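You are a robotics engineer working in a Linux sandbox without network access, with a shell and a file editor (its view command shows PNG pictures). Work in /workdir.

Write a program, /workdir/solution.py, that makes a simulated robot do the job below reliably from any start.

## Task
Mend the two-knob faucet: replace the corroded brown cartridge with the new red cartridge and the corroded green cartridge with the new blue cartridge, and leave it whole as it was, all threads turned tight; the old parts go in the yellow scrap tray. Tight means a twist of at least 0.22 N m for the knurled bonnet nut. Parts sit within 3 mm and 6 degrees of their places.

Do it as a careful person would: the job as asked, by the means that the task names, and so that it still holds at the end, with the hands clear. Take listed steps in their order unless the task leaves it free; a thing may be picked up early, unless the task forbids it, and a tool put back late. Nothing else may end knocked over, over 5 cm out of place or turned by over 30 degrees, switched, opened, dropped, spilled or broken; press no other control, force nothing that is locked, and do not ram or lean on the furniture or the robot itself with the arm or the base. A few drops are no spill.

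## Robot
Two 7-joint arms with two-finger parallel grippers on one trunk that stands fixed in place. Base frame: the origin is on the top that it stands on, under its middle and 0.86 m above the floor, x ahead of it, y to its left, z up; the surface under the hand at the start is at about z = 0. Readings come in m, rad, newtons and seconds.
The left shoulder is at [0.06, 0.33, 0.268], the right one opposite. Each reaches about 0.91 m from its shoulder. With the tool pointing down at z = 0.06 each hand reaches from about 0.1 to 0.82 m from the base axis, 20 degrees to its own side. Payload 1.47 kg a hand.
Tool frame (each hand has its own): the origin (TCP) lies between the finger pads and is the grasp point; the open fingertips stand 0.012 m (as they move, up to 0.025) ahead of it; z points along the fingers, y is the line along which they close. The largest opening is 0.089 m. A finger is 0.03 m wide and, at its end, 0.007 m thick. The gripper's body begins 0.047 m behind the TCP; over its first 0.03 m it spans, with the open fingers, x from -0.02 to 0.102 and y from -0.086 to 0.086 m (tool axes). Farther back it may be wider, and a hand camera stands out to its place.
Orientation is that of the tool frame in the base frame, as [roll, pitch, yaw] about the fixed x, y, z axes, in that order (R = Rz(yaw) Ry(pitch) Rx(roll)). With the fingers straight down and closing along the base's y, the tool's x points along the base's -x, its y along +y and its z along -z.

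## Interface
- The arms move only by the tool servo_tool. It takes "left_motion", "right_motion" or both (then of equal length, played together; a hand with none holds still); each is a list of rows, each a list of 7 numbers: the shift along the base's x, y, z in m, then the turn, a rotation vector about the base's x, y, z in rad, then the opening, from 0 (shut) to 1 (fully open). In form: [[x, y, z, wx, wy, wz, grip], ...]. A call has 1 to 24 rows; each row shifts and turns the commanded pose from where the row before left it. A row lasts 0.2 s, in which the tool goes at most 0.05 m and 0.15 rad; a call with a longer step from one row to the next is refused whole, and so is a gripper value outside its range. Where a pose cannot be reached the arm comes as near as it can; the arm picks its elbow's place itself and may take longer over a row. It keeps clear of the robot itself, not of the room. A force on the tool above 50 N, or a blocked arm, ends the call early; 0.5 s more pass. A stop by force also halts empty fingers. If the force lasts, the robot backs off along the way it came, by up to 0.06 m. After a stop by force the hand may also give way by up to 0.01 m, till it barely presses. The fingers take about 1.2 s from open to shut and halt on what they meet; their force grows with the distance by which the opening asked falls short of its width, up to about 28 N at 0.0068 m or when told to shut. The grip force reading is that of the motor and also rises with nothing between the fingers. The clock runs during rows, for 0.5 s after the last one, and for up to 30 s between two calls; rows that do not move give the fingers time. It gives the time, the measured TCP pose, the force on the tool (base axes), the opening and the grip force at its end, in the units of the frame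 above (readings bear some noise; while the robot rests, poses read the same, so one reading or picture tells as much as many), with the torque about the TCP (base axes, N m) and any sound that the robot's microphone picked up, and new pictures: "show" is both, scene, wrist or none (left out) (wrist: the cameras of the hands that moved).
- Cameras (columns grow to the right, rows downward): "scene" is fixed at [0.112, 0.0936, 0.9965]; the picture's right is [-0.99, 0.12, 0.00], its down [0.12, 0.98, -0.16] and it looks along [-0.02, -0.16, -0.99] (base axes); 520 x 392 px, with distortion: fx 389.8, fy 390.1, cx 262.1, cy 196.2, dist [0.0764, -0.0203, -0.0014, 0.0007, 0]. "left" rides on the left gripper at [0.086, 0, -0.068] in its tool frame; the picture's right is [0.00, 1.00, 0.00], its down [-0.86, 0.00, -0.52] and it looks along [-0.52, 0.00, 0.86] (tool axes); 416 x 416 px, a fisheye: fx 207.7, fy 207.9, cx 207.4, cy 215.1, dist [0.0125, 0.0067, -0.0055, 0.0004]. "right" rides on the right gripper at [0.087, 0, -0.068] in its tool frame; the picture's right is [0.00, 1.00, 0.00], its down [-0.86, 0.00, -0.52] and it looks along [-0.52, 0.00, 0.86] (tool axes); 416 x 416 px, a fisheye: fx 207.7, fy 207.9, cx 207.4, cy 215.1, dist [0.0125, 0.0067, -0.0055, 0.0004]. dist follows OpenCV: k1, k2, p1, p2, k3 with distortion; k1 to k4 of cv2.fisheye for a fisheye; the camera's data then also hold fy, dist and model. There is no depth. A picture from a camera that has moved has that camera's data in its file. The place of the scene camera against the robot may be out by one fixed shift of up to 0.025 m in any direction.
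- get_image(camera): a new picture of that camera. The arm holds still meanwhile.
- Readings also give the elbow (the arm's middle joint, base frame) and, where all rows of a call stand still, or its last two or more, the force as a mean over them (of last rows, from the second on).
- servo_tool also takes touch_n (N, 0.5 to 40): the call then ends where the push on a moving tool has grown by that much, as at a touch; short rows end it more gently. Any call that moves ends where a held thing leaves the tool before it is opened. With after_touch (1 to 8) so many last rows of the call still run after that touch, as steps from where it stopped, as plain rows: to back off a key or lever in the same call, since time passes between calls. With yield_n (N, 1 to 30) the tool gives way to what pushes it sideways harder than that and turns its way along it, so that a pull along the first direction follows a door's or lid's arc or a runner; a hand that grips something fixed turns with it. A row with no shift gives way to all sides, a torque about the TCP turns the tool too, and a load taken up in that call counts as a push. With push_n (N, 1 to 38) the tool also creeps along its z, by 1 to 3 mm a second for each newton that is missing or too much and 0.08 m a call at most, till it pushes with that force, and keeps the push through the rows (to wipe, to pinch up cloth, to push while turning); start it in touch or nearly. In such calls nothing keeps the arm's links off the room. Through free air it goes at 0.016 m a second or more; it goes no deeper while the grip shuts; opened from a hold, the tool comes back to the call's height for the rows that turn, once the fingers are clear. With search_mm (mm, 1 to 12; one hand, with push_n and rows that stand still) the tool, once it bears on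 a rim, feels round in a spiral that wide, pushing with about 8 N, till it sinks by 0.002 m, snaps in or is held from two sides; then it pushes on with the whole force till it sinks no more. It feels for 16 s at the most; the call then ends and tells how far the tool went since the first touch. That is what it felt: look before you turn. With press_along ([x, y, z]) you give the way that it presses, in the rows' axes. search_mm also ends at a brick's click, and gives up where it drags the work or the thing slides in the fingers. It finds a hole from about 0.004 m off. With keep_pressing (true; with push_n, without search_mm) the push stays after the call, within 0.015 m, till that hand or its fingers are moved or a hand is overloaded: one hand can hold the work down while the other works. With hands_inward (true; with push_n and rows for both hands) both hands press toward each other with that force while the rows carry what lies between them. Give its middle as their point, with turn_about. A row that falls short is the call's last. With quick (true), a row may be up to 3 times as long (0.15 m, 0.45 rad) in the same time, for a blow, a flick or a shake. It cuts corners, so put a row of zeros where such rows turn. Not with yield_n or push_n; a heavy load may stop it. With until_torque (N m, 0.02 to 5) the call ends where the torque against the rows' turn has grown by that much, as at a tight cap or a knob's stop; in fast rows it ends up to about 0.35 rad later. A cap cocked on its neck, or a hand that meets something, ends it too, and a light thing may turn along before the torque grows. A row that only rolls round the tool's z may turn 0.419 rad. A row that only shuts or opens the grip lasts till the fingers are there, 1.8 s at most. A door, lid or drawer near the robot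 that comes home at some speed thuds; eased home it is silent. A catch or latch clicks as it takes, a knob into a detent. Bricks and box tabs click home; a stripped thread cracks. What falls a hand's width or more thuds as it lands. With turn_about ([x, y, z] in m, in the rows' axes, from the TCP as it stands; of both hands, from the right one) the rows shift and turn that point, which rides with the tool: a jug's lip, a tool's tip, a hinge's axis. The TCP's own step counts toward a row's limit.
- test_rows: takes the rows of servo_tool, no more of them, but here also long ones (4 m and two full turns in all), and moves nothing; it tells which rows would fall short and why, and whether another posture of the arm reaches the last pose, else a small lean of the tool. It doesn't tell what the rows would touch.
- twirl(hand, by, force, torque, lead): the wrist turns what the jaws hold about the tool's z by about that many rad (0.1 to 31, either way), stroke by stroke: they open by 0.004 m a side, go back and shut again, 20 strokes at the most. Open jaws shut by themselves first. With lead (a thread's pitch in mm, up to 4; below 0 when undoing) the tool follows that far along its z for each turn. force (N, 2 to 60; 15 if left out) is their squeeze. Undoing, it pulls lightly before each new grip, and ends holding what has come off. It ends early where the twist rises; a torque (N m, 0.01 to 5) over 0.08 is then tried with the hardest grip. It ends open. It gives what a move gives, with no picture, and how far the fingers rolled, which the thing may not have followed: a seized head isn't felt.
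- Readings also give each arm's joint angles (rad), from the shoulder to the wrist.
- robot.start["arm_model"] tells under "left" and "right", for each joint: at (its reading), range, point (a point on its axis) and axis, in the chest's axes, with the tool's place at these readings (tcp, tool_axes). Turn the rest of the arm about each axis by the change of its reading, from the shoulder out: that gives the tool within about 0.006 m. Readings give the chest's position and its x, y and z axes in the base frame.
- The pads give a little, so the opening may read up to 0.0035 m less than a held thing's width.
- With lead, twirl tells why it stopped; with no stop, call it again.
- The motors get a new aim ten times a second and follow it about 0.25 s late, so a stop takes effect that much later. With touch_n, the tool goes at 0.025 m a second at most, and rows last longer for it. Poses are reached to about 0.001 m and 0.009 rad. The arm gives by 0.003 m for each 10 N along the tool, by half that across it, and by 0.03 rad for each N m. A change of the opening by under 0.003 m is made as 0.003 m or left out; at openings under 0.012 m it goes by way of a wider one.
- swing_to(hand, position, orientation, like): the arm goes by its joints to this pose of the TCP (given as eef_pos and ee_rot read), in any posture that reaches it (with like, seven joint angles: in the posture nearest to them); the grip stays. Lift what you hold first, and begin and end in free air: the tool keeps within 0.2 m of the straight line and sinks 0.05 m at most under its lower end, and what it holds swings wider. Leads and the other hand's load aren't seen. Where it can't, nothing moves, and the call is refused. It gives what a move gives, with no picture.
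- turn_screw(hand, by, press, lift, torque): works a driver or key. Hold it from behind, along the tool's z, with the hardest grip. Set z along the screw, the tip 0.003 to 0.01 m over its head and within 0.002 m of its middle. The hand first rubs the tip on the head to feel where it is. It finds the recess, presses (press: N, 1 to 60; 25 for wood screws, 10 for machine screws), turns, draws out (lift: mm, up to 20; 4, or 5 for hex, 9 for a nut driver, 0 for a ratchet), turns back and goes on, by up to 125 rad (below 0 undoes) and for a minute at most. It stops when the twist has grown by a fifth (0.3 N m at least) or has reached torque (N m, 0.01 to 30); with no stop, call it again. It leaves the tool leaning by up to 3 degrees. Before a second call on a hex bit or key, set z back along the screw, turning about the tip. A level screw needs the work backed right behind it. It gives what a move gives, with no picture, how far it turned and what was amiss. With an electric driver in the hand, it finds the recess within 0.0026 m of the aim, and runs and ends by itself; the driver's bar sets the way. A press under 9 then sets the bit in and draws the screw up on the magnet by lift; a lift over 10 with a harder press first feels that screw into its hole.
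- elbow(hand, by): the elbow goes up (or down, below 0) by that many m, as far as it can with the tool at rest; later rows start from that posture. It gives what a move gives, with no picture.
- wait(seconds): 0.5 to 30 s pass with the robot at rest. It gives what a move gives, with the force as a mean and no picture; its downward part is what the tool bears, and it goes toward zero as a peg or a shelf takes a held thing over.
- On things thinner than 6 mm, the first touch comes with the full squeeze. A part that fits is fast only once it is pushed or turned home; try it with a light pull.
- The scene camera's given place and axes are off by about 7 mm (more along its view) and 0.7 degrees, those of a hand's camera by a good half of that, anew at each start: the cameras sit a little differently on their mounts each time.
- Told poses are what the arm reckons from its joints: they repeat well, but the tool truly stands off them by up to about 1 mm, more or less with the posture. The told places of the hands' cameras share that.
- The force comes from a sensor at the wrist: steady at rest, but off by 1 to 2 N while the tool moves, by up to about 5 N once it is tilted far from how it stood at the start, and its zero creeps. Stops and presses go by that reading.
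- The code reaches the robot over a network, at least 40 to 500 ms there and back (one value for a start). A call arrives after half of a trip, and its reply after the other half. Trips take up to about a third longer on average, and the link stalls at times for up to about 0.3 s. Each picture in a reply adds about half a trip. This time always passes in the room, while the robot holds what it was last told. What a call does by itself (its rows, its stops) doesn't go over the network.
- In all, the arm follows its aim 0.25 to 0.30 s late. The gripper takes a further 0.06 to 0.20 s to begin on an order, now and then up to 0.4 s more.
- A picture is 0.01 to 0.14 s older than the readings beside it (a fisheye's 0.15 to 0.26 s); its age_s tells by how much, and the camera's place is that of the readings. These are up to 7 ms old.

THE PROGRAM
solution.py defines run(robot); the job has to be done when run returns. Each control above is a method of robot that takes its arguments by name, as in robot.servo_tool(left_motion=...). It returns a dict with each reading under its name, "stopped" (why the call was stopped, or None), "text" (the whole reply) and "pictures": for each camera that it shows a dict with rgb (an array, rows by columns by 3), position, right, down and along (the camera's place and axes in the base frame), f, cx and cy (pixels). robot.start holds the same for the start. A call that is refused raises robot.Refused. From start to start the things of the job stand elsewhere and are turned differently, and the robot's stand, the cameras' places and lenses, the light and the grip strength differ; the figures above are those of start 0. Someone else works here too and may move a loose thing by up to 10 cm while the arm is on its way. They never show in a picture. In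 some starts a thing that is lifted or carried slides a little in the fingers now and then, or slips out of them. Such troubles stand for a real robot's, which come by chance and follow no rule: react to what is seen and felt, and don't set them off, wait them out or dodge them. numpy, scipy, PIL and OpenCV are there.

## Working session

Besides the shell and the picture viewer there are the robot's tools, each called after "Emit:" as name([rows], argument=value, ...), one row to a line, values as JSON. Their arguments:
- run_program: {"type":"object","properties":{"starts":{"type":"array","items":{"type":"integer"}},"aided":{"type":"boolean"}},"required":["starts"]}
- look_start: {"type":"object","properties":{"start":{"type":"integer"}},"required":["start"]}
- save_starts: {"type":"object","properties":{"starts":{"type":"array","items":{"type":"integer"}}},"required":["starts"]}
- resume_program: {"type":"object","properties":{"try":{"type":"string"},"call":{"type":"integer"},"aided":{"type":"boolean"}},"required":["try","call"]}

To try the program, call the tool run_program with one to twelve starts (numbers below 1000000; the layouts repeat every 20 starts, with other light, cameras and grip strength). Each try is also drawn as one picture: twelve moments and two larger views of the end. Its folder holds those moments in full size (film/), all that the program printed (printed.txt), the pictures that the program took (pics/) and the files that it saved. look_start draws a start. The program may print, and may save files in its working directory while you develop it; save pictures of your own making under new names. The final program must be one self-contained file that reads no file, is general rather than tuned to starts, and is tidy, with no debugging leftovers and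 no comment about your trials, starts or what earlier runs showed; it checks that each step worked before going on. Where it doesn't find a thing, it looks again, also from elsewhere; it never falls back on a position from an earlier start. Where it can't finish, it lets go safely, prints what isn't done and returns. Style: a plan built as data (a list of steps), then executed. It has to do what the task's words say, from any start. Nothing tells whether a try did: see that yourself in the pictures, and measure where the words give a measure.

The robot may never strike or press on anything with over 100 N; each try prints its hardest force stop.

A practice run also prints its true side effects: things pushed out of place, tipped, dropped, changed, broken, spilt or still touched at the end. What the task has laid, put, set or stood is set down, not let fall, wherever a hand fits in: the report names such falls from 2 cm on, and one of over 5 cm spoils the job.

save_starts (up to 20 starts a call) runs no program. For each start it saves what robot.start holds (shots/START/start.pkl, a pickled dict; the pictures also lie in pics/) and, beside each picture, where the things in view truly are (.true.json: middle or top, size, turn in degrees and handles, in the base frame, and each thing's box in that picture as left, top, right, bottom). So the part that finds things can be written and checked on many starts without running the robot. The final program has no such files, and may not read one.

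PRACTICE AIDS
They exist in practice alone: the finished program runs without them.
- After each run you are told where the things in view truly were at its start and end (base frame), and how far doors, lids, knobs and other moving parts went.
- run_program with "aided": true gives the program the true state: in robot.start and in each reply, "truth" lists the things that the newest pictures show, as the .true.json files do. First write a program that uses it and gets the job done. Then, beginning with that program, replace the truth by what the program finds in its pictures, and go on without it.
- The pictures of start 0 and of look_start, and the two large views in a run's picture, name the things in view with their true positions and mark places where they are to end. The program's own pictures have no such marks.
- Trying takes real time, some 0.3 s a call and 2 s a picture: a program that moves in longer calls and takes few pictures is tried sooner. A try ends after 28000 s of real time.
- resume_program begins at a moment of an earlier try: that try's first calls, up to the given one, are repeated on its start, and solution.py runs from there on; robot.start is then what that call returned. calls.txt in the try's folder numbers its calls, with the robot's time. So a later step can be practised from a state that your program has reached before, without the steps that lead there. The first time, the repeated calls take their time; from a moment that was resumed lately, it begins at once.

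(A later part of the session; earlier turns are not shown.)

```bash
cd /workdir; cat src/3_things.py src/5_find.py
```

```text
# ---------------------------------------------------------------- the things and their measures

VALVE = 0.051           # from the faucet's middle to each valve; the red side is +y, the spout points to -x
CAP = 0.011             # the radius of a knob's coloured cap
BOARD_TOP = 0.012
TRAY_FLOOR = 0.004
TALLEST = 0.13          # no loose part reaches this high
BOARD_TINT = 1.418, 0.553       # the board's red and blue against its green, in white light
SIDES = {"red": 1, "blue": -1}
SPOUT = (-0.005, 0.077), (-0.027, 0.093), (-0.058, 0.093), (-0.081, 0.075)     # x and z of its bends, on the cover

# solids and marks are given from the foot; seat: the foot's height when fitted; grip: the TCP's place;
# width: what the jaws read when they hold it; opening: how far they open for it.
Kind = namedtuple("Kind", "name solids marks seat grip width opening")


def disc(radius, z, x=0.0, y=0.0):
    return drum(radius, z, z, x, y)


def knob(colour):
    body = drum(0.0205, 0, 0.032)
    marks = [Mark(disc(CAP, 0.032), colour, 1), Mark(drum(0.0165, 0, 0.031), "chrome", 0.25),
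             Mark(disc(0.006, 0), "dark", 0.3), Mark(drum(0.026, -0.005, 0.037), "chrome", -0.12)]
    return Kind("knob", [body], marks, 0.09, vec(0, 0, 0.028), 0.0405, 0.056)


def cartridge(colour, corroded):
    collar, body, stem = drum(0.0074, 0.027, 0.041), drum(0.0103, 0, 0.027), drum(0.0038, 0.041, 0.06)
    if corroded:
        marks = [Mark(np.vstack([collar, drum(0.0103, 0.019, 0.027)]), colour, 1),
                 Mark(drum(0.0103, 0, 0.005), colour, 0.5), Mark(drum(0.0103, 0.007, 0.018), "white", 0.4),
                 Mark(stem, "stem", 0.3)]
    else:
        marks = [Mark(collar, colour, 1), Mark(body, "white", 0.15), Mark(stem, "stem", 0.4)]
    marks.append(Mark(drum(0.016, 0.015, 0.05), colour, -0.5))
    return Kind("cartridge", [collar, body, stem], marks, 0.0515, vec(0, 0, 0.0555), 0.0148, 0.031)


def nut():
    body = drum(0.018, 0, 0.0162)
    marks = [Mark(body, "brass", 1, ground=True), Mark(disc(0.008, 0.0162), "brass", 0),
             Mark(drum(0.024, -0.004, 0.02), "brass", -1)]
    return Kind("nut", [body], marks, 0.0655, vec(0, 0, 0.027), 0.0365, 0.052)


def plate(margin):
    return np.vstack([disc(0.0275 + margin, 0.045, 0, side * VALVE) for side in (1, -1)])


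def spout(margin):
    joints = [drum(0.0098 + margin, z - 0.005, z + 0.005, x) for x, z in SPOUT]
    return [np.vstack(pair) for pair in zip(joints, joints[1:])]


def cover():
    solids = [block((-0.0275, 0.0275), (-0.078, 0.078), (0, 0.045)),
              block((-0.096, 0.012), (-0.011, 0.011), (0.055, 0.104))]
    marks = [Mark(plate(0), "metal", 0.2, ground=True), Mark(drum(0.014, 0.045, 0.06), "metal", 0),
             *(Mark(disc(0.0085, 0.045, 0, side * VALVE), "dark", 1) for side in (1, -1)),
             *(Mark(piece, "metal", 0.3) for piece in spout(0)),
             *(Mark(piece, "metal", -0.2) for piece in (plate(0.012), *spout(0.012)[1:]))]
    return Kind("cover", solids, marks, 0.044, vec(-0.012, 0, 0.091), 0.0207, 0.045)


def chords(*lines, count):
    """Lines through points, each cut into so many pairs of points at even steps."""
    pairs = []
    for line in map(np.array, lines):
        lengths = np.cumsum([0, *np.linalg.norm(np.diff(line, axis=0), axis=1)])
        points = np.transpose([np.interp(np.linspace(0, lengths[-1], count + 1), lengths, axis) for axis in line.T])
        pairs += zip(points, points[1:])
    return np.array(pairs)


def cover_outlines():
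    """The edges of the cover's top, of its holes, and of the spout's flanks."""
    rim, holes = disc(0.0275, 0.045), [disc(0.0085, 0.045, 0, side * VALVE) for side in (1, -1)]
    rim = [*rim[:11] - VALVE * LEFT, *rim[10:] + VALVE * LEFT, rim[0] + VALVE * LEFT, rim[0] - VALVE * LEFT]
    return [chords(rim, count=30), chords(*([*hole, hole[0]] for hole in holes), count=8),
            chords(*([(x, side * 0.0103, z) for x, z in SPOUT] for side in (1, -1)), count=8)]


def tray():
    box = block((-0.0425, 0.0425), (-0.055, 0.055), (0, 0.022))
    marks = [Mark(box, "yellow", 1), Mark(block((-0.06, 0.06), (-0.072, 0.072), (0, 0)), "yellow", -1)]
    return Kind("tray", [box], marks, None, None, None, None)


# The faucet's body on its pedestal, and the board that carries it and the spares' holder.
BOARD = block((-0.14, 0.06), (-0.27, 0.27), (BOARD_TOP, BOARD_TOP))
LABEL = block((-0.139, -0.074), (-0.108, 0.148), (BOARD_TOP, BOARD_TOP))
FIXTURE = [BOARD, block((-0.036, 0.036), (-0.087, 0.087), (0.045, 0.045)),
           block((-0.006, 0.006), (-VALVE, VALVE), (0.06, 0.06)), disc(0.008, 0.072),
           disc(0.016, 0.076, 0, VALVE), disc(0.016, 0.076, 0, -VALVE),
           block((-0.132, -0.09), (-0.256, -0.152), (0.027, 0.027))]
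PLATE_DOTS = [[Mark(disc(0.004, 0.044, -0.0228, side * VALVE), colour, 1)] for colour, side in SIDES.items()]

# Room that is left to the neighbouring things: low and tall ones behind the board, the wall's shelf, those at each end.
KEEP_OUT = [block((0.1, 0.5), (-0.9, 0.9), (0.045, 0.045)), block((0.145, 0.5), (-0.9, 0.9), (0.19, 0.19)),
            block((0.235, 0.5), (-0.9, 0.9), (1, 1)), block((-0.14, 0.5), (0.29, 0.9), (0.09, 0.09)),
            block((-0.14, 0.5), (-0.9, -0.445), (0.19, 0.19))]
UNSEEN = [block((0, 0.9), (-0.9, 0.9), (0.2, 0.2)), block((0.49, 0.9), (-0.9, 0.9), (1, 1))]
TRUNK = [disc(0.051, 0.085), block((-0.1, 0.05), (-0.032, 0.032), (1, 1)),
         *(disc(radius, z, 0.06, y) for radius, z in ((0.064, 0.015), (0.05, 1)) for y in (0.33, -0.33))]


class Part:
    """A thing of the job; its place is "seat", "bench", "hand", or None when it has to be looked for."""

    def __init__(self, name, kind, side=0, place=None):
        self.name, self.kind, self.side, self.place = name, kind, side, place
        self.pose = None
        self.views_without = []     # views of the bench from before the part was put on it
        self.balked = None          # the hand that last found no way on with it
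        self.misses = 0             # how often in a row the fingers have failed to get hold of it
        self.points = np.vstack(kind.solids)
        self.radius, _, self.height = self.points.max(0)

    lies = property(lambda self: self.pose.tilt > 0.15)
    heading = property(lambda self: math.atan2(self.pose.rot[1, 2], self.pose.rot[0, 2]))


class Relief:
    """The heights of what stands on the table, on a grid."""
    CELL, CORNER, SIZE = 0.0025, vec(-0.3, -0.9), np.array([480, 720])

    def __init__(self, solids):
        self.grids = {0: np.zeros(self.SIZE[::-1], np.float32)}
        for points in sorted(solids, key=lambda points: points[:, 2].max()):
            cv2.fillConvexPoly(self.grids[0], cv2.convexHull(self.cells(points)), float(points[:, 2].max()))

    def cells(self, points):
        return np.clip(np.round((points[..., :2] - self.CORNER) / self.CELL), 0, self.SIZE - 1).astype(np.int32)

    def under(self, points, margin=0.0):
        """The greatest height within a margin of each point."""
        cells = round(margin / self.CELL)
        if cells not in self.grids:
            kernel = cv2.getStructuringElement(cv2.MORPH_ELLIPSE, (2 * cells + 1,) * 2)
            self.grids[cells] = cv2.dilate(self.grids[0], kernel)
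        index = self.cells(points)
        return self.grids[cells][index[..., 1], index[..., 0]]

    def hides(self, point, eye, margin=0.0):
        """Whether something stands within a margin of the line of sight."""
        line = point + np.outer(np.arange(0.012, 0.2, 0.004), unit(eye - point))
        return bool(np.any(line[:, 2] < self.under(line, margin)))

    def room(self, points, margin):
        """How far the points stay above what lies within a margin of them."""
        return float((points[:, 2] - self.under(points, margin)).min())


# ---------------------------------------------------------------- finding the things

# Places over the bench from which the faucet is looked for.
LOOKOUTS = (0.33, -0.06), (0.33, 0.1), (0.26, -0.2), (0.26, 0), (0.26, 0.2), (0.38, 0), (0.33, -0.3), (0.33, 0.3)


def pair_poses(view, left, right):
    """The poses on the table that put two marks, which differ only in y, on blobs of their colours."""
    (x, y, z), spacing = left.points.mean(0), left.points[:, 1].mean() - right.points[:, 1].mean()
    return [upright(at_height(a, 0), math.atan2(b[0] - a[0], a[1] - b[1])) @ upright((-x, -y, 0))
            for a in (view.on_level(pixel, z) for pixel, _ in view.blobs(left.colour))
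            for b in (view.on_level(pixel, z) for pixel, _ in view.blobs(right.colour))
            if abs(apart(a, b) - spacing) < 0.008]


def support(views, marks, pose):
    """How well the three best views bear out the marks at a pose."""
    return sum(sorted([0, 0, 0] + [view.quality(marks, pose) for view in views])[-3:]) / 3


def best_first(rated, least):
    """The poses whose ratings are over the least, best first."""
    return [pose for rating, pose in sorted(rated, key=lambda item: -item[0]) if rating > least]


def likelihood(pose):
    """How much to trust a stance: upright more than on a side or on its head, and those more than leaning."""
    return 1.0 if pose.tilt < 0.15 else 0.95 if abs(math.sin(2 * pose.tilt)) < 0.1 else 0.8


def lean(tilt, heading):
    """The axes of a round part whose top leans towards a heading."""
    return turn(UP, heading) @ turn(LEFT, tilt)


class Finder(Bench):
    """Finds the things in the pictures of the hands' cameras."""

    def landmarks(self):
        """Groups of marks that show where the faucet stands, as it is put together now, in its own axes."""
        if self.parts["cover"].place != "seat":
            return PLATE_DOTS
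        groups = []
        for colour, side in SIDES.items():
            if self.parts[f"{colour} knob"].place == "seat":
                groups.append([Mark(disc(CAP, 0.122, 0, side * VALVE), colour, 1)])
            elif self.parts[f"{colour} cartridge"].place == "seat":
                groups.append([Mark(drum(0.0074, 0.089, 0.0925, 0, side * VALVE), colour, 1),
                               Mark(drum(0.0038, 0.0925, 0.1115, 0, side * VALVE), colour, 0)])
        return groups

    def sightings(self, view):
        """The landmarks that a view shows near their expected places: where each belongs, and where it is seen."""
        found = []
        for marks in self.landmarks():
            pose = fit([view], marks, self.faucet)
            if view.quality(marks, pose) > 0.35:
                found.append((marks[0].points.mean(0), pose(marks[0].points.mean(0))))
        return found

    def faucet_in(self, views):
        """The faucet's pose where two of these views agree on it, or None."""
        if len(self.landmarks()) < 2:
            return None
        left, right = (marks[0] for marks in self.landmarks())
        found = [(view, fit([view], [left, right], pose, turns=[UP]))
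                 for view in views for pose in pair_poses(view, left, right)]
        agreed = [(min(one.quality([left, right], pose), two.quality([left, right], twin)), pose)
                  for one, pose in found for two, twin in found if apart(one.origin, two.origin) > 0.1
                  and apart(pose.pos, twin.pos) < 0.025 and angle_between(pose.rot, twin.rot) < 0.15]
        quality, pose = max(agreed, key=lambda item: item[0], default=(0, None))
        return pose if quality > 0.25 else None

    def calibrate(self, arm, views):
        """Work out how a hand's camera sits and how it tints, and where the faucet is; give the corrected views."""
        seen = [(view, belongs, view.project(point)) for view in views for belongs, point in self.sightings(view)]
        if len(seen) < 8:
            raise Trouble("the knobs' caps are not seen well enough")

        def faucet(x):
            return self.faucet @ upright((x[6], x[7], 0), x[8])

        def misses(x):
            pixels = [View(view.picture, view.tool, x[:6]).project(faucet(x)(belongs)) - pixel
                      for view, belongs, pixel in seen]
            return np.concatenate([*pixels, 0.3 * x[:3] / 0.003, 0.3 * x[3:6] / 0.005])

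        x = least_squares(misses, np.zeros(9), loss="soft_l1", f_scale=0.5, x_scale=0.003).x
        self.set_room(faucet(x))
        wood = self.faucet(block((-0.07, -0.045), (-0.24, 0.14), (BOARD_TOP, BOARD_TOP)))
        r, g, b = np.vstack([view.sample(view.picture["rgb"], wood) for view in views]).T + 1.0
        arm.camera_error = x[:6]
        arm.camera_gains = vec(BOARD_TINT[0] / np.median(r / g), 1, BOARD_TINT[1] / np.median(b / g))
        return [self.unlabelled(View(view.picture, view.tool, arm.camera_error, arm.camera_gains)) for view in views]

    def sight_faucet(self):
        """Measure anew where the faucet stands, as the board may have shifted."""
        for height in (0.19, 0.24, 0.3, 0.19):
            views = [self.look(self.faucet((0.02, side * 0.06, height))) for side in (1, -1)]
            seen = [sighting for view in views for sighting in self.sightings(view)]
            if len(seen) >= 2:
                belongs, found = (np.array(points) for points in zip(*seen))
                found = self.faucet.inverse()(found)
                spread = belongs[:, 1] - belongs[:, 1].mean()
                change = upright((0, 0, 0), -(spread @ found[:, 0]) / (spread @ spread + 1e-4))
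                return self.set_faucet(self.faucet @ upright(at_height((found - change(belongs)).mean(0), 0)) @ change)
            self.set_faucet(self.faucet_in(views) or self.faucet)
        raise Trouble("the faucet is not seen")

    def levels_at(self, point):
        """The heights of the surfaces on which something at about this place may rest."""
        heights = Relief(list(map(self.faucet, FIXTURE))).under(point + disc(0.015, 0))
        levels = {round(float(z), 3) for z in heights} | ({BOARD_TOP} if heights.any() else set())
        return levels | ({self.parts["tray"].pose.pos[2] + TRAY_FLOOR} if self.in_tray(point) else set())

    def in_tray(self, point):
        tray = self.parts["tray"]
        return tray.place and np.all(np.abs(tray.pose.inverse()(point)[:2]) < tray.points.max(0)[:2])

    def clues(self, part, key, views):
        """Points at which several views show a blob of the colour of one of a part's marks, and about its size."""
        size = np.ptp(key.points, axis=0).max()
        taken = [other.pose(mark.points.mean(0)) for other in self.parts.values() for mark in other.kind.marks
                 if other is not part and other.place and mark.colour == key.colour and mark.weight == key.weight]
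        blocking = Relief(self.solids(but=[part, self.parts["tray"]]))
        heights, clues = np.arange(0.004, 0.13, 0.004), []
        for view in views:
            for pixel, area in view.blobs(key.colour):
                line = view.on_level(pixel, heights)
                share = area / (size * view.focal[0] / np.linalg.norm(line[4] - view.origin)) ** 2
                if 0.1 < share < 2.0:
                    votes = sum(np.maximum(other.sample(other.shade(key.colour), line), 0) for other in views)
                    point = line[votes >= 0.85 * votes.max()].mean(0)
                    x, y, _ = self.faucet.inverse()(point)
                    if (x < 0.15 and abs(y) < 0.57 and not blocking.hides(point, view.origin)
                            and all(apart(point, spot) > 0.014 for spot in taken)):
                        clues.append(point)
        found = []
        while clues and len(found) < 6:
            near = np.linalg.norm(np.array(clues)[:, None] - np.array(clues), axis=2) < 0.6 * size
            group = near[near.sum(1).argmax()]
            if group.sum() < 2:
                break
            found.append(np.median(np.array(clues)[group], axis=0))
            clues = [clue for clue, used in zip(clues, group) if not used]
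        return found

    def stances(self, part, key, views, point, level):
        """The ways in which a part may rest on a level, with a mark of it in the line of sight of a point."""
        marks, middle = part.kind.marks, key.points.mean(0)
        pixel = views[0].project(point)
        if part.kind.name == "tray":
            rough = [upright(at_height(point, level), yaw / 2) for yaw in around(6)]
            pose = max(rough, key=lambda pose: score(views, marks, pose))
            yield fit(views, marks, fit(views, marks, pose, 4 * np.eye(3)[:2], [3 * UP]), turns=[UP])
            return
        for tilt in (0, 0.9, math.pi / 2, math.pi)[:4 if part.kind.name == "knob" else 3]:
            headed = 0 < tilt < math.pi
            headings = around(12) if headed else [part.pose.yaw if part.pose else 0.0]
            rough = [Pose(views[0].on_level(pixel, level - ((part.points - middle) @ rot[2]).min()) - rot @ middle, rot)
                     for rot in (lean(tilt, heading) for heading in headings)]
            pose = max(rough, key=lambda pose: score(views, marks, pose))
            if tilt == 0.9:
                pose = fit(views, marks, pose, np.eye(3), [UP, pose.rot[:, 1]])
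                pose = pose.raised(level - pose(part.points)[:, 2].min())
            if abs(pose.tilt - tilt) < 0.5:
                yield fit(views, marks, pose, turns=[UP] if headed else [])

    def cover_poses(self, cover, views):
        """Poses of the cover, upright or tipped towards its spout, whose outlines the views bear out; best first."""
        edges, outlines, rated = Edges(views, cover.pose.pos), cover_outlines(), []
        stances = [Pose(0.0275 * math.sin(tilt) * UP, lean(-tilt, yaw))
                   for yaw in around(48) for tilt in (0, 0.36, 0.72)]
        for pose in edges.search(np.vstack(outlines), stances, 20):
            shown = [edges.agreement(pose(outline), edges.sharp) for outline in outlines]
            if pose.tilt < 0.15:
                top = pose(0.045 * UP)
                level = min(self.levels_at(top), key=lambda level: abs(top[2] - 0.045 - level))
                pose = upright(at_height(top, level), pose.yaw)
            if pose.tilt < 0.9:
                rated.append((np.mean(shown) + min(shown), pose))
        return best_first(rated, 0.55)

    def poses_for(self, part, views):
        """Poses of a part that the views suggest."""
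        marks, poses = part.kind.marks, []
        blocking = Relief(self.solids(but=[part, self.parts["tray"]]))
        for key in marks[:2 if part.kind.name == "knob" else 1]:
            for point in self.clues(part, key, views):
                near = [view for view in views if view.shows(point) and view.has(key.colour, point, 0.008)
                        and not blocking.hides(point, view.origin)]
                near = sorted(near, key=lambda view: np.linalg.norm(view.origin - point))[:5]
                if len(near) >= 2:
                    stances = [pose for level in self.levels_at(point)
                               for pose in self.stances(part, key, near, point, level)]
                    poses.append(max(stances, key=lambda pose: likelihood(pose) * support(near, marks, pose)))
        return poses

    def rating(self, part, views, pose):
        """How well the views bear out a pose; less so if it is far from the last one, or if they always did."""
        far = max(0.0, apart(pose.pos, part.pose.pos) - 0.12) if part.pose else 0.0
        cover = Relief(self.cover_room())
        earlier = [view for view in part.views_without if not cover.hides(pose.pos, view.origin, 0.02)]
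        return support(views, part.kind.marks, pose) - support(earlier, part.kind.marks, pose) - 0.5 * far

    def ranked(self, part, views):
        """The poses of a part that the views bear out, best first."""
        if part.kind.name == "cover":
            return self.cover_poses(part, views)
        return best_first([(self.rating(part, views, pose), pose) for pose in self.poses_for(part, views)], 0.16)

    def views_from(self, places, arms=None):
        """Views from those of these places and yaws that a hand can reach."""
        views = []
        for pos, yaw in places:
            with suppress(Trouble):
                views.append(self.look(pos, yaw, arms))
        return views

    def sweep(self, side, yaw=0.0):
        """Places and yaws from which one half of the bench is seen."""
        return [(self.faucet((x, side * y, 0.27)), side * yaw)
                for x, y in ((0.09, 0.32), (-0.06, 0.32), (-0.06, 0.11), (0.09, 0.11))]

    def guesses(self, part):
        """Where a part may be: where it was last, then wherever sweeps over the bench suggest."""
        if part.pose and part.misses < 2:
            yield part.pose
        for yaw in (0.0, 1.6):
            yield from self.ranked(part, self.views_from(self.sweep(1, yaw) + self.sweep(-1, yaw)[::-1]))[:3]

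    def locate(self, part):
        """Look for a loose part, and measure its pose from close by."""
        part.place = None
        for guess in self.guesses(part):
            for _ in range(3):
                middle = guess(part.kind.marks[0].points.mean(0))
                over = vec(max(middle[0], 0.19), middle[1], 0.17 + 0.07 * (part.kind.name in ("cover", "tray")))
                views = self.views_from([(over, yaw) for yaw in (-1.6, 0, 1.6)])
                poses = self.ranked(part, views)
                pose = poses[0] if poses else fit(views, part.kind.marks, guess)
                if not poses and self.rating(part, views, pose) < 0.2:
                    break
                guess, moved = pose, apart(pose.pos, guess.pos)
                if moved < 0.04:
                    part.pose, part.place = guess, "bench"
                    return
        raise Trouble(f"the {part.name} is not found")

    def look_round(self):
        """After a bump, measure anew the loose parts that may have got there."""
        for part in self.parts.values():
            if part.place == "bench" and apart(part.pose.pos, self.bumps[-1]) < 0.2:
                with suppress(Trouble):
                    self.locate(part)

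    def confirm(self, arm, part):
        """Check in a fresh view that a part is where it is thought to be, and refine its pose."""
        view, marks = self.unlabelled(arm.view()), part.kind.marks
        turns = [UP] if part.kind.name in ("cover", "tray") or part.lies else []
        pose = fit([view], marks, part.pose, turns=turns)
        if view.quality(marks, pose) < 0.15 or apart(pose.pos, part.pose.pos) > 0.012:
            return False
        part.pose = pose
        return True

    def find_faucet(self):
        """Find the faucet, from the first pictures or else from more views; give each hand's views."""
        views = {arm: [View(self.robot.start["pictures"][arm.side], arm.rot)] for arm in self.arms}
        for arm in self.arms:
            arm.move(Pose(vec(min(arm.pos[0], 0.3), arm.pos[1], max(arm.pos[2], 0.3)), arm.rot))
        right = self.arms[0]
        for x, y in LOOKOUTS:
            pose = self.faucet_in(sum(views.values(), []))
            if pose:
                self.set_room(pose)
                return views
            views[right] += self.views_from([(vec(x, y, 0.33), 0.0)], [right])
        raise Trouble("the faucet is not found")

    def survey(self):
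        """Find the faucet, get to know both cameras, and find the tray and the new cartridges."""
        own, views = self.find_faucet(), []
        for arm in self.arms[::-1]:
            near = [(self.faucet((0, -arm.sign * y * VALVE, z)), -arm.sign * quarters * math.pi / 2)
                    for y, z, quarters in ((0, 0.3, 1), (-1, 0.19, 1), (0, 0.3, -1), (1, 0.19, -1), (1, 0.19, 0),
                                           (-1, 0.19, 0), (0, 0.3, 0))]
            views += self.calibrate(arm, own[arm] + self.views_from(self.sweep(arm.sign) + near, [arm]))
        for part in self.parts.values():
            if part.place == "seat":
                part.views_without = views
            elif part.place is None:
                part.pose = next(iter(self.ranked(part, views)), None)
                self.locate(part)
```

```bash
cd /workdir; ls runs/056_start129 | head -20; cat runs/056_start129/printed.txt | tail -30; grep -n "=====" runs/056_start129/log.txt
```

```text
calls.txt
film
film.png
log.txt
pics
printed.txt
solution.py
state00.pkl
state01.pkl
state02.pkl
state03.pkl
state04.pkl
state05.pkl
state06.pkl
state07.pkl
state08.pkl
state09.pkl
state10.pkl
state11.pkl
state12.pkl
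fit_knob red knob: no hand gets at the red knob
fit_knob red knob: no hand gets at the red knob
fit_knob red knob: no hand gets at the red knob
fit_knob red knob: no hand gets at the red knob
fit_knob red knob: no hand gets at the red knob
fit_knob red knob: no hand gets at the red knob
fit_knob red knob: no hand gets at the red knob
Not done: fit_knob red knob; fit_knob blue knob; sight_faucet; check_scrap brown cartridge; check_scrap green cartridge; withdraw
1:===== ('survey',) calls 0 t 0.0 real 05:35:51
143:===== ('gauge', 'blue knob') calls 186 t 238.9 real 05:40:23
153:===== ('gauge', 'red knob') calls 194 t 252.9 real 05:40:39
165:===== ('lay_out', 'red cartridge') calls 205 t 273.0 real 05:41:04
169:===== ('lay_out', 'blue cartridge') calls 205 t 273.0 real 05:41:05
237:===== ('take_off', 'blue knob') calls 264 t 363.1 real 05:43:16
291:===== ('take_off', 'red knob') calls 337 t 470.6 real 05:46:28
341:===== ('take_off', 'cover') calls 404 t 571.1 real 05:49:50
366:===== ('take_off', 'red nut') calls 425 t 609.7 real 05:50:45
430:===== ('scrap', 'brown cartridge') calls 490 t 713.2 real 05:53:46
514:===== ('insert', 'red cartridge') calls 614 t 877.9 real 05:58:13
559:===== ('screw_on', 'red nut') calls 681 t 957.7 real 06:00:35
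643:===== ('take_off', 'blue nut') calls 751 t 1065.4 real 06:03:53
710:===== ('scrap', 'green cartridge') calls 821 t 1170.3 real 06:07:08
748:===== ('insert', 'blue cartridge') calls 874 t 1239.8 real 06:08:57
795:===== ('screw_on', 'blue nut') calls 946 t 1321.3 real 06:11:34
878:===== ('fit_cover', 'cover') calls 1015 t 1443.8 real 06:16:11
920:===== ('fit_knob', 'red knob') calls 1050 t 1490.5 real 06:17:14
1051:===== ('withdraw',) calls 1108 t 1570.0 real 06:18:42
```

```bash
cd /workdir; dev/L 056_start129 "take_off', 'red knob" | sed -n 1,80p | cut -c1-220
```

```text
===== ('take_off', 'red knob') calls 337 t 470.6 real 05:46:28
> take_off red knob
  > pull_off red knob
    > sight_faucet 
       #339 r t472 2 [0.338 -0.148 0.1618] j7 2.16 F [-0.1, 0.0, -0.6] Tz 0.0 g 0.056 
       #340 r t478 swing_to 1 [0.3558 0.0808 0.1898] j0.8 0.2 0.1 2.0 -0.0 1.0 -2.2 OFF 0.11 F [0.0, -0.3, -0.5] Tz 0.01 g 0.056 
       #342 r t480 1 [0.3546 0.0821 0.1896] j7 -2.18 F [0.2, -0.1, -0.4] Tz 0.0 g 0.056 
       view 39 
       #345 r t484 swing_to 1 [0.3555 -0.0381 0.1891] j0.7 -0.1 0.0 2.3 0.0 1.0 -2.4 OFF 0.04 F [0.1, 0.1, -0.2] Tz 0.01 g 0.056 
       #347 r t485 1 [0.3553 -0.0394 0.19 ] j7 -2.37 F [0.3, 0.0, -0.4] Tz 0.01 g 0.056 
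       view 40 
    < sight_faucet [0.3355 0.0192 0. ] yaw 0.000 ERR [-0.5 -0.8] ty -90.0
    > hold_board right
       #350 r t488 1 [0.3549 -0.0392 0.1898] j7 -2.37 F [0.2, -0.1, -0.3] Tz 0.0 g 0.022 
       #351 r t494 swing_to 1 [0.2802 -0.0346 0.2199] j0.9 -0.3 0.0 2.4 0.0 1.1 1.0 OFF 0.02 F [0.2, -0.1, -0.3] Tz 0.0 g 0.022 
       #352 r t496 swing_to 1 [0.3356 -0.0336 0.1691] j0.8 -0.3 -0.1 2.6 0.6 0.6 1.8 OFF 0.04 F [0.2, 1.1, -0.9] Tz 0.02 g 0.022 
       #354 r t498 1 {'touch_n': 8} [0.335 -0.0331 0.1527] j7 1.78 F [0.2, 0.9, -0.9] Tz 0.02 g 0.022 
       #355 r t499 1 [0.3361 -0.0334 0.1528] j7 1.77 F [0.2, 0.9, -1.0] Tz 0.02 g 0.022 
       #356 r t500 1 [0.3351 -0.0332 0.1541] j7 1.78 F [0.3, 0.7, -0.8] Tz 0.02 g 0.022 
       #357 r t502 1 {'touch_n': 5} [0.3353 -0.0332 0.1242] j7 1.67 F [0.2, 0.7, -0.9] Tz 0.03 g 0.022 
     #358 l t506 swing_to 1 [0.4131 0.3498 0.2337] j-0.0 -0.4 -0.0 2.4 -0.0 1.1 -0.1 OFF 0.01 F [-0.3, -0.3, -0.1] Tz 0.02 g 0.0 
     #359 l t509 swing_to 1 [0.3353 0.0699 0.1629] j0.8 -0.2 -0.0 2.5 -0.0 0.9 2.3 OFF 0.01 F [-0.1, -0.3, -0.2] Tz 0.01 g 0.0 
     #361 l t511 1 [0.3354 0.0702 0.1627] j7 2.33 F [0.1, -0.5, -0.1] Tz 0.02 g 0.056 
    > lower_around left red knob 
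       #362 l t512 1 [0.3354 0.0702 0.1627] j7 2.33 F [0.2, -0.4, -0.3] Tz 0.02 g 0.056 
       #363 l t515 1 {'touch_n': 5} [0.3355 0.071 0.118] j7 2.32 F [-0.1, -0.5, -0.2] Tz 0.01 g 0.056 
       #364 l t516 1 [0.3356 0.0698 0.1179] j7 2.33 F [0.0, -0.4, -0.3] Tz 0.01 g 0.056 
     #365 r t517 1 {'touch_n': 3} [0.3346 -0.0327 0.1185] j7 1.65 F [0.2, 0.2, 0.0] Tz 0.01 g 0.022 TOUCH 
     #366 r t518 1 [0.3356 -0.0324 0.1187] j7 1.64 F [-0.9, 0.5, 1.8] Tz 0.02 g 0.022 
     #367 r t519 1 [0.3359 -0.0323 0.1186] j7 1.64 F [-1.7, -0.8, 5.9] Tz 0.03 g 0.0223 
     #368 r t520 1 [0.3359 -0.0322 0.1186] j7 1.64 F [-1.2, -1.4, 7.8] Tz 0.04 g 0.0223 
     #369 r t521 1 [0.3361 -0.0322 0.1185] j7 1.64 F [-2.7, -2.7, 12.2] Tz 0.05 g 0.0229 
     #370 r t522 1 [0.3362 -0.0321 0.1185] j7 1.64 F [-3.7, -3.1, 14.6] Tz 0.05 g 0.0229 
     #371 l t524 1 [0.3355 0.07 0.118] j7 2.32 F [0.0, -0.3, -0.4] Tz 0.01 g 0.0403 
    > draw left 
       #391 l SLIDE 0.048 42 [0.3355 0.07 0.1182] -> [0.3354 0.0693 0.1687] g 0.0403 118:-6/3(14) 118:-12/1(14) 121:-14/2(16)!['heard: pop'] 124:-12/1(11) 126:-14/2(14) 127:-16/3(14) 130:-15/1(14) 132
     #392 r t549 6 [0.3378 -0.1815 0.218] j0.5 -0.7 -0.3 2.7 0.3 1.0 1.7 F [0.0, 1.1, -0.9] Tz 0.0 g 0.0216 
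  > park red knob
     #393 r t552 swing_to 1 [0.3692 -0.3891 0.257] j-0.2 -0.6 -0.1 2.5 0.2 1.2 -0.5 OFF 0.01 F [0.3, 0.2, -0.4] Tz 0.02 g 0.0216 
     #394 r t556 swing_to 1 [0.26 -0.5701 0.2999] j-0.8 -0.6 -0.0 2.4 -0.0 1.4 -2.6 OFF 0.06 F [0.3, 0.0, -0.5] Tz 0.01 g 0.0216 
     #396 r t557 1 [0.2603 -0.57 0.3 ] j7 -2.58 F [0.3, -0.1, -0.4] Tz 0.01 g 0.0216 
     #398 l t558 2 [0.3092 0.0863 0.1584] j7 2.33 F [-0.3, -0.5, -0.6] Tz 0.01 g 0.0403 
     #399 l t565 5 {'touch_n': 8} [0.2317 0.1386 0.065] j0.8 -0.4 0.0 3.0 0.1 0.6 2.4 F [-0.4, -0.6, -0.7] Tz 0.02 g 0.0403 
    > set_down left 
       #400 l t567 3 {'touch_n': 2.5} [0.2318 0.1385 0.0402] j7 2.36 F [-1.1, -0.2, 0.7] Tz 0.02 g 0.0403 TOUCH 
       #401 l t568 1 [0.232 0.1383 0.0402] j7 2.36 F [-0.2, -0.6, -0.2] Tz 0.02 g 0.056 
       #402 l t570 3 [0.2318 0.1388 0.0853] j7 2.36 F [-0.2, -0.7, -0.3] Tz 0.02 g 0.056 
    > confirm left red knob
       view 41 
    < confirm (True, 'q 0.57', '[0.232 0.139 0.028] tilt 0 ERR [-0.1 0.4 0.] tt 0 ty -90.0')
===== ('take_off', 'cover') calls 404 t 571.1 real 05:49:50
> take_off cover
  > take_hold cover
     #405 l t573 1 [0.2319 0.1389 0.0852] j7 2.36 F [-0.2, -0.6, -0.1] Tz 0.01 g 0.0452 
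     #407 l t574 2 [0.2317 0.1391 0.163] j7 2.37 F [-0.4, -0.7, -0.4] Tz 0.01 g 0.0452 
     #408 l t581 swing_to 1 [0.3237 0.0195 0.1799] j0.9 -0.1 -0.0 2.3 -0.0 0.9 -2.3 OFF 0.04 F [-0.4, -0.5, -0.4] Tz 0.01 g 0.0452 
     #410 l t582 1 [0.3237 0.0182 0.1801] j7 -2.27 F [-0.5, -0.6, -0.3] Tz 0.01 g 0.0452 
    > lower_around left cover 
       #411 l t583 1 [0.3237 0.0183 0.18 ] j7 -2.27 F [-0.4, -0.6, -0.3] Tz 0.01 g 0.0452 
       #412 l t584 1 [0.3233 0.0193 0.1797] j7 -2.26 F [-0.6, -0.5, -0.2] Tz 0.02 g 0.0452 
       #413 l t587 1 {'touch_n': 5} [0.323 0.0199 0.1351] j7 -2.27 F [-0.7, -0.4, 0.1] Tz 0.02 g 0.0452 
       #414 l t588 1 [0.3233 0.0188 0.1342] j7 -2.26 F [-0.4, -0.6, -0.2] Tz 0.01 g 0.0452 
       #415 l t589 1 [0.324 0.0185 0.1354] j7 -2.27 F [-0.4, -0.4, 0.0] Tz 0.0 g 0.0452 
     #416 l t590 1 [0.324 0.0192 0.1346] j7 -2.27 F [-0.4, -0.2, 0.0] Tz -0.03 g 0.0209 
   #417 l t592 7 [0.3236 0.0195 0.2152] j0.9 -0.2 -0.0 2.3 -0.0 1.1 -2.3 F [-0.2, -0.7, -2.5] Tz 0.01 g 0.0209 
  > park cover
     #419 l t594 3 [0.2603 -0.0141 0.2141] j7 -2.11 F [-0.2, -0.7, -2.6] Tz 0.01 g 0.0209 
     #420 l t603 6 {'touch_n': 8} [0.1341 -0.0809 0.1155] j1.1 0.0 0.3 2.4 0.0 0.8 -1.8 F [0.0, -0.6, -2.6] Tz 0.02 g 0.0209 
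    > set_down left 
       #421 l t605 3 {'touch_n': 2.5} [0.1341 -0.0808 0.0906] j7 -1.73 F [-0.4, -0.5, -2.5] Tz 0.03 g 0.0209 TOUCH 
       #422 l t607 1 [0.1342 -0.0809 0.0906] j7 -1.73 F [-0.2, -0.5, -0.2] Tz 0.03 g 0.0455 
       #423 l t608 3 [0.1338 -0.0814 0.1355] j7 -1.76 F [-0.1, -0.5, -0.3] Tz 0.02 g 0.0455 
    > confirm left cover
       view 42 
    < confirm (True, 'q 0.63', '[0.114 -0.08 0.052] tilt 0 ERR [0.9 1. 0.] tt 0 ty -90.0')
===== ('take_off', 'red nut') calls 425 t 609.7 real 05:50:45
> take_off red nut
  > sight_faucet 
     #427 l t612 1 [0.1341 -0.0816 0.164] j7 -1.78 F [-0.1, -0.6, 0.1] Tz 0.01 g 0.0455 
     #428 l t614 swing_to 1 [0.3549 0.0787 0.189] j0.7 -0.2 0.0 2.4 -0.0 1.0 -2.4 OFF 0.00 F [-0.2, -0.6, -0.1] Tz 0.01 g 0.0455 
```

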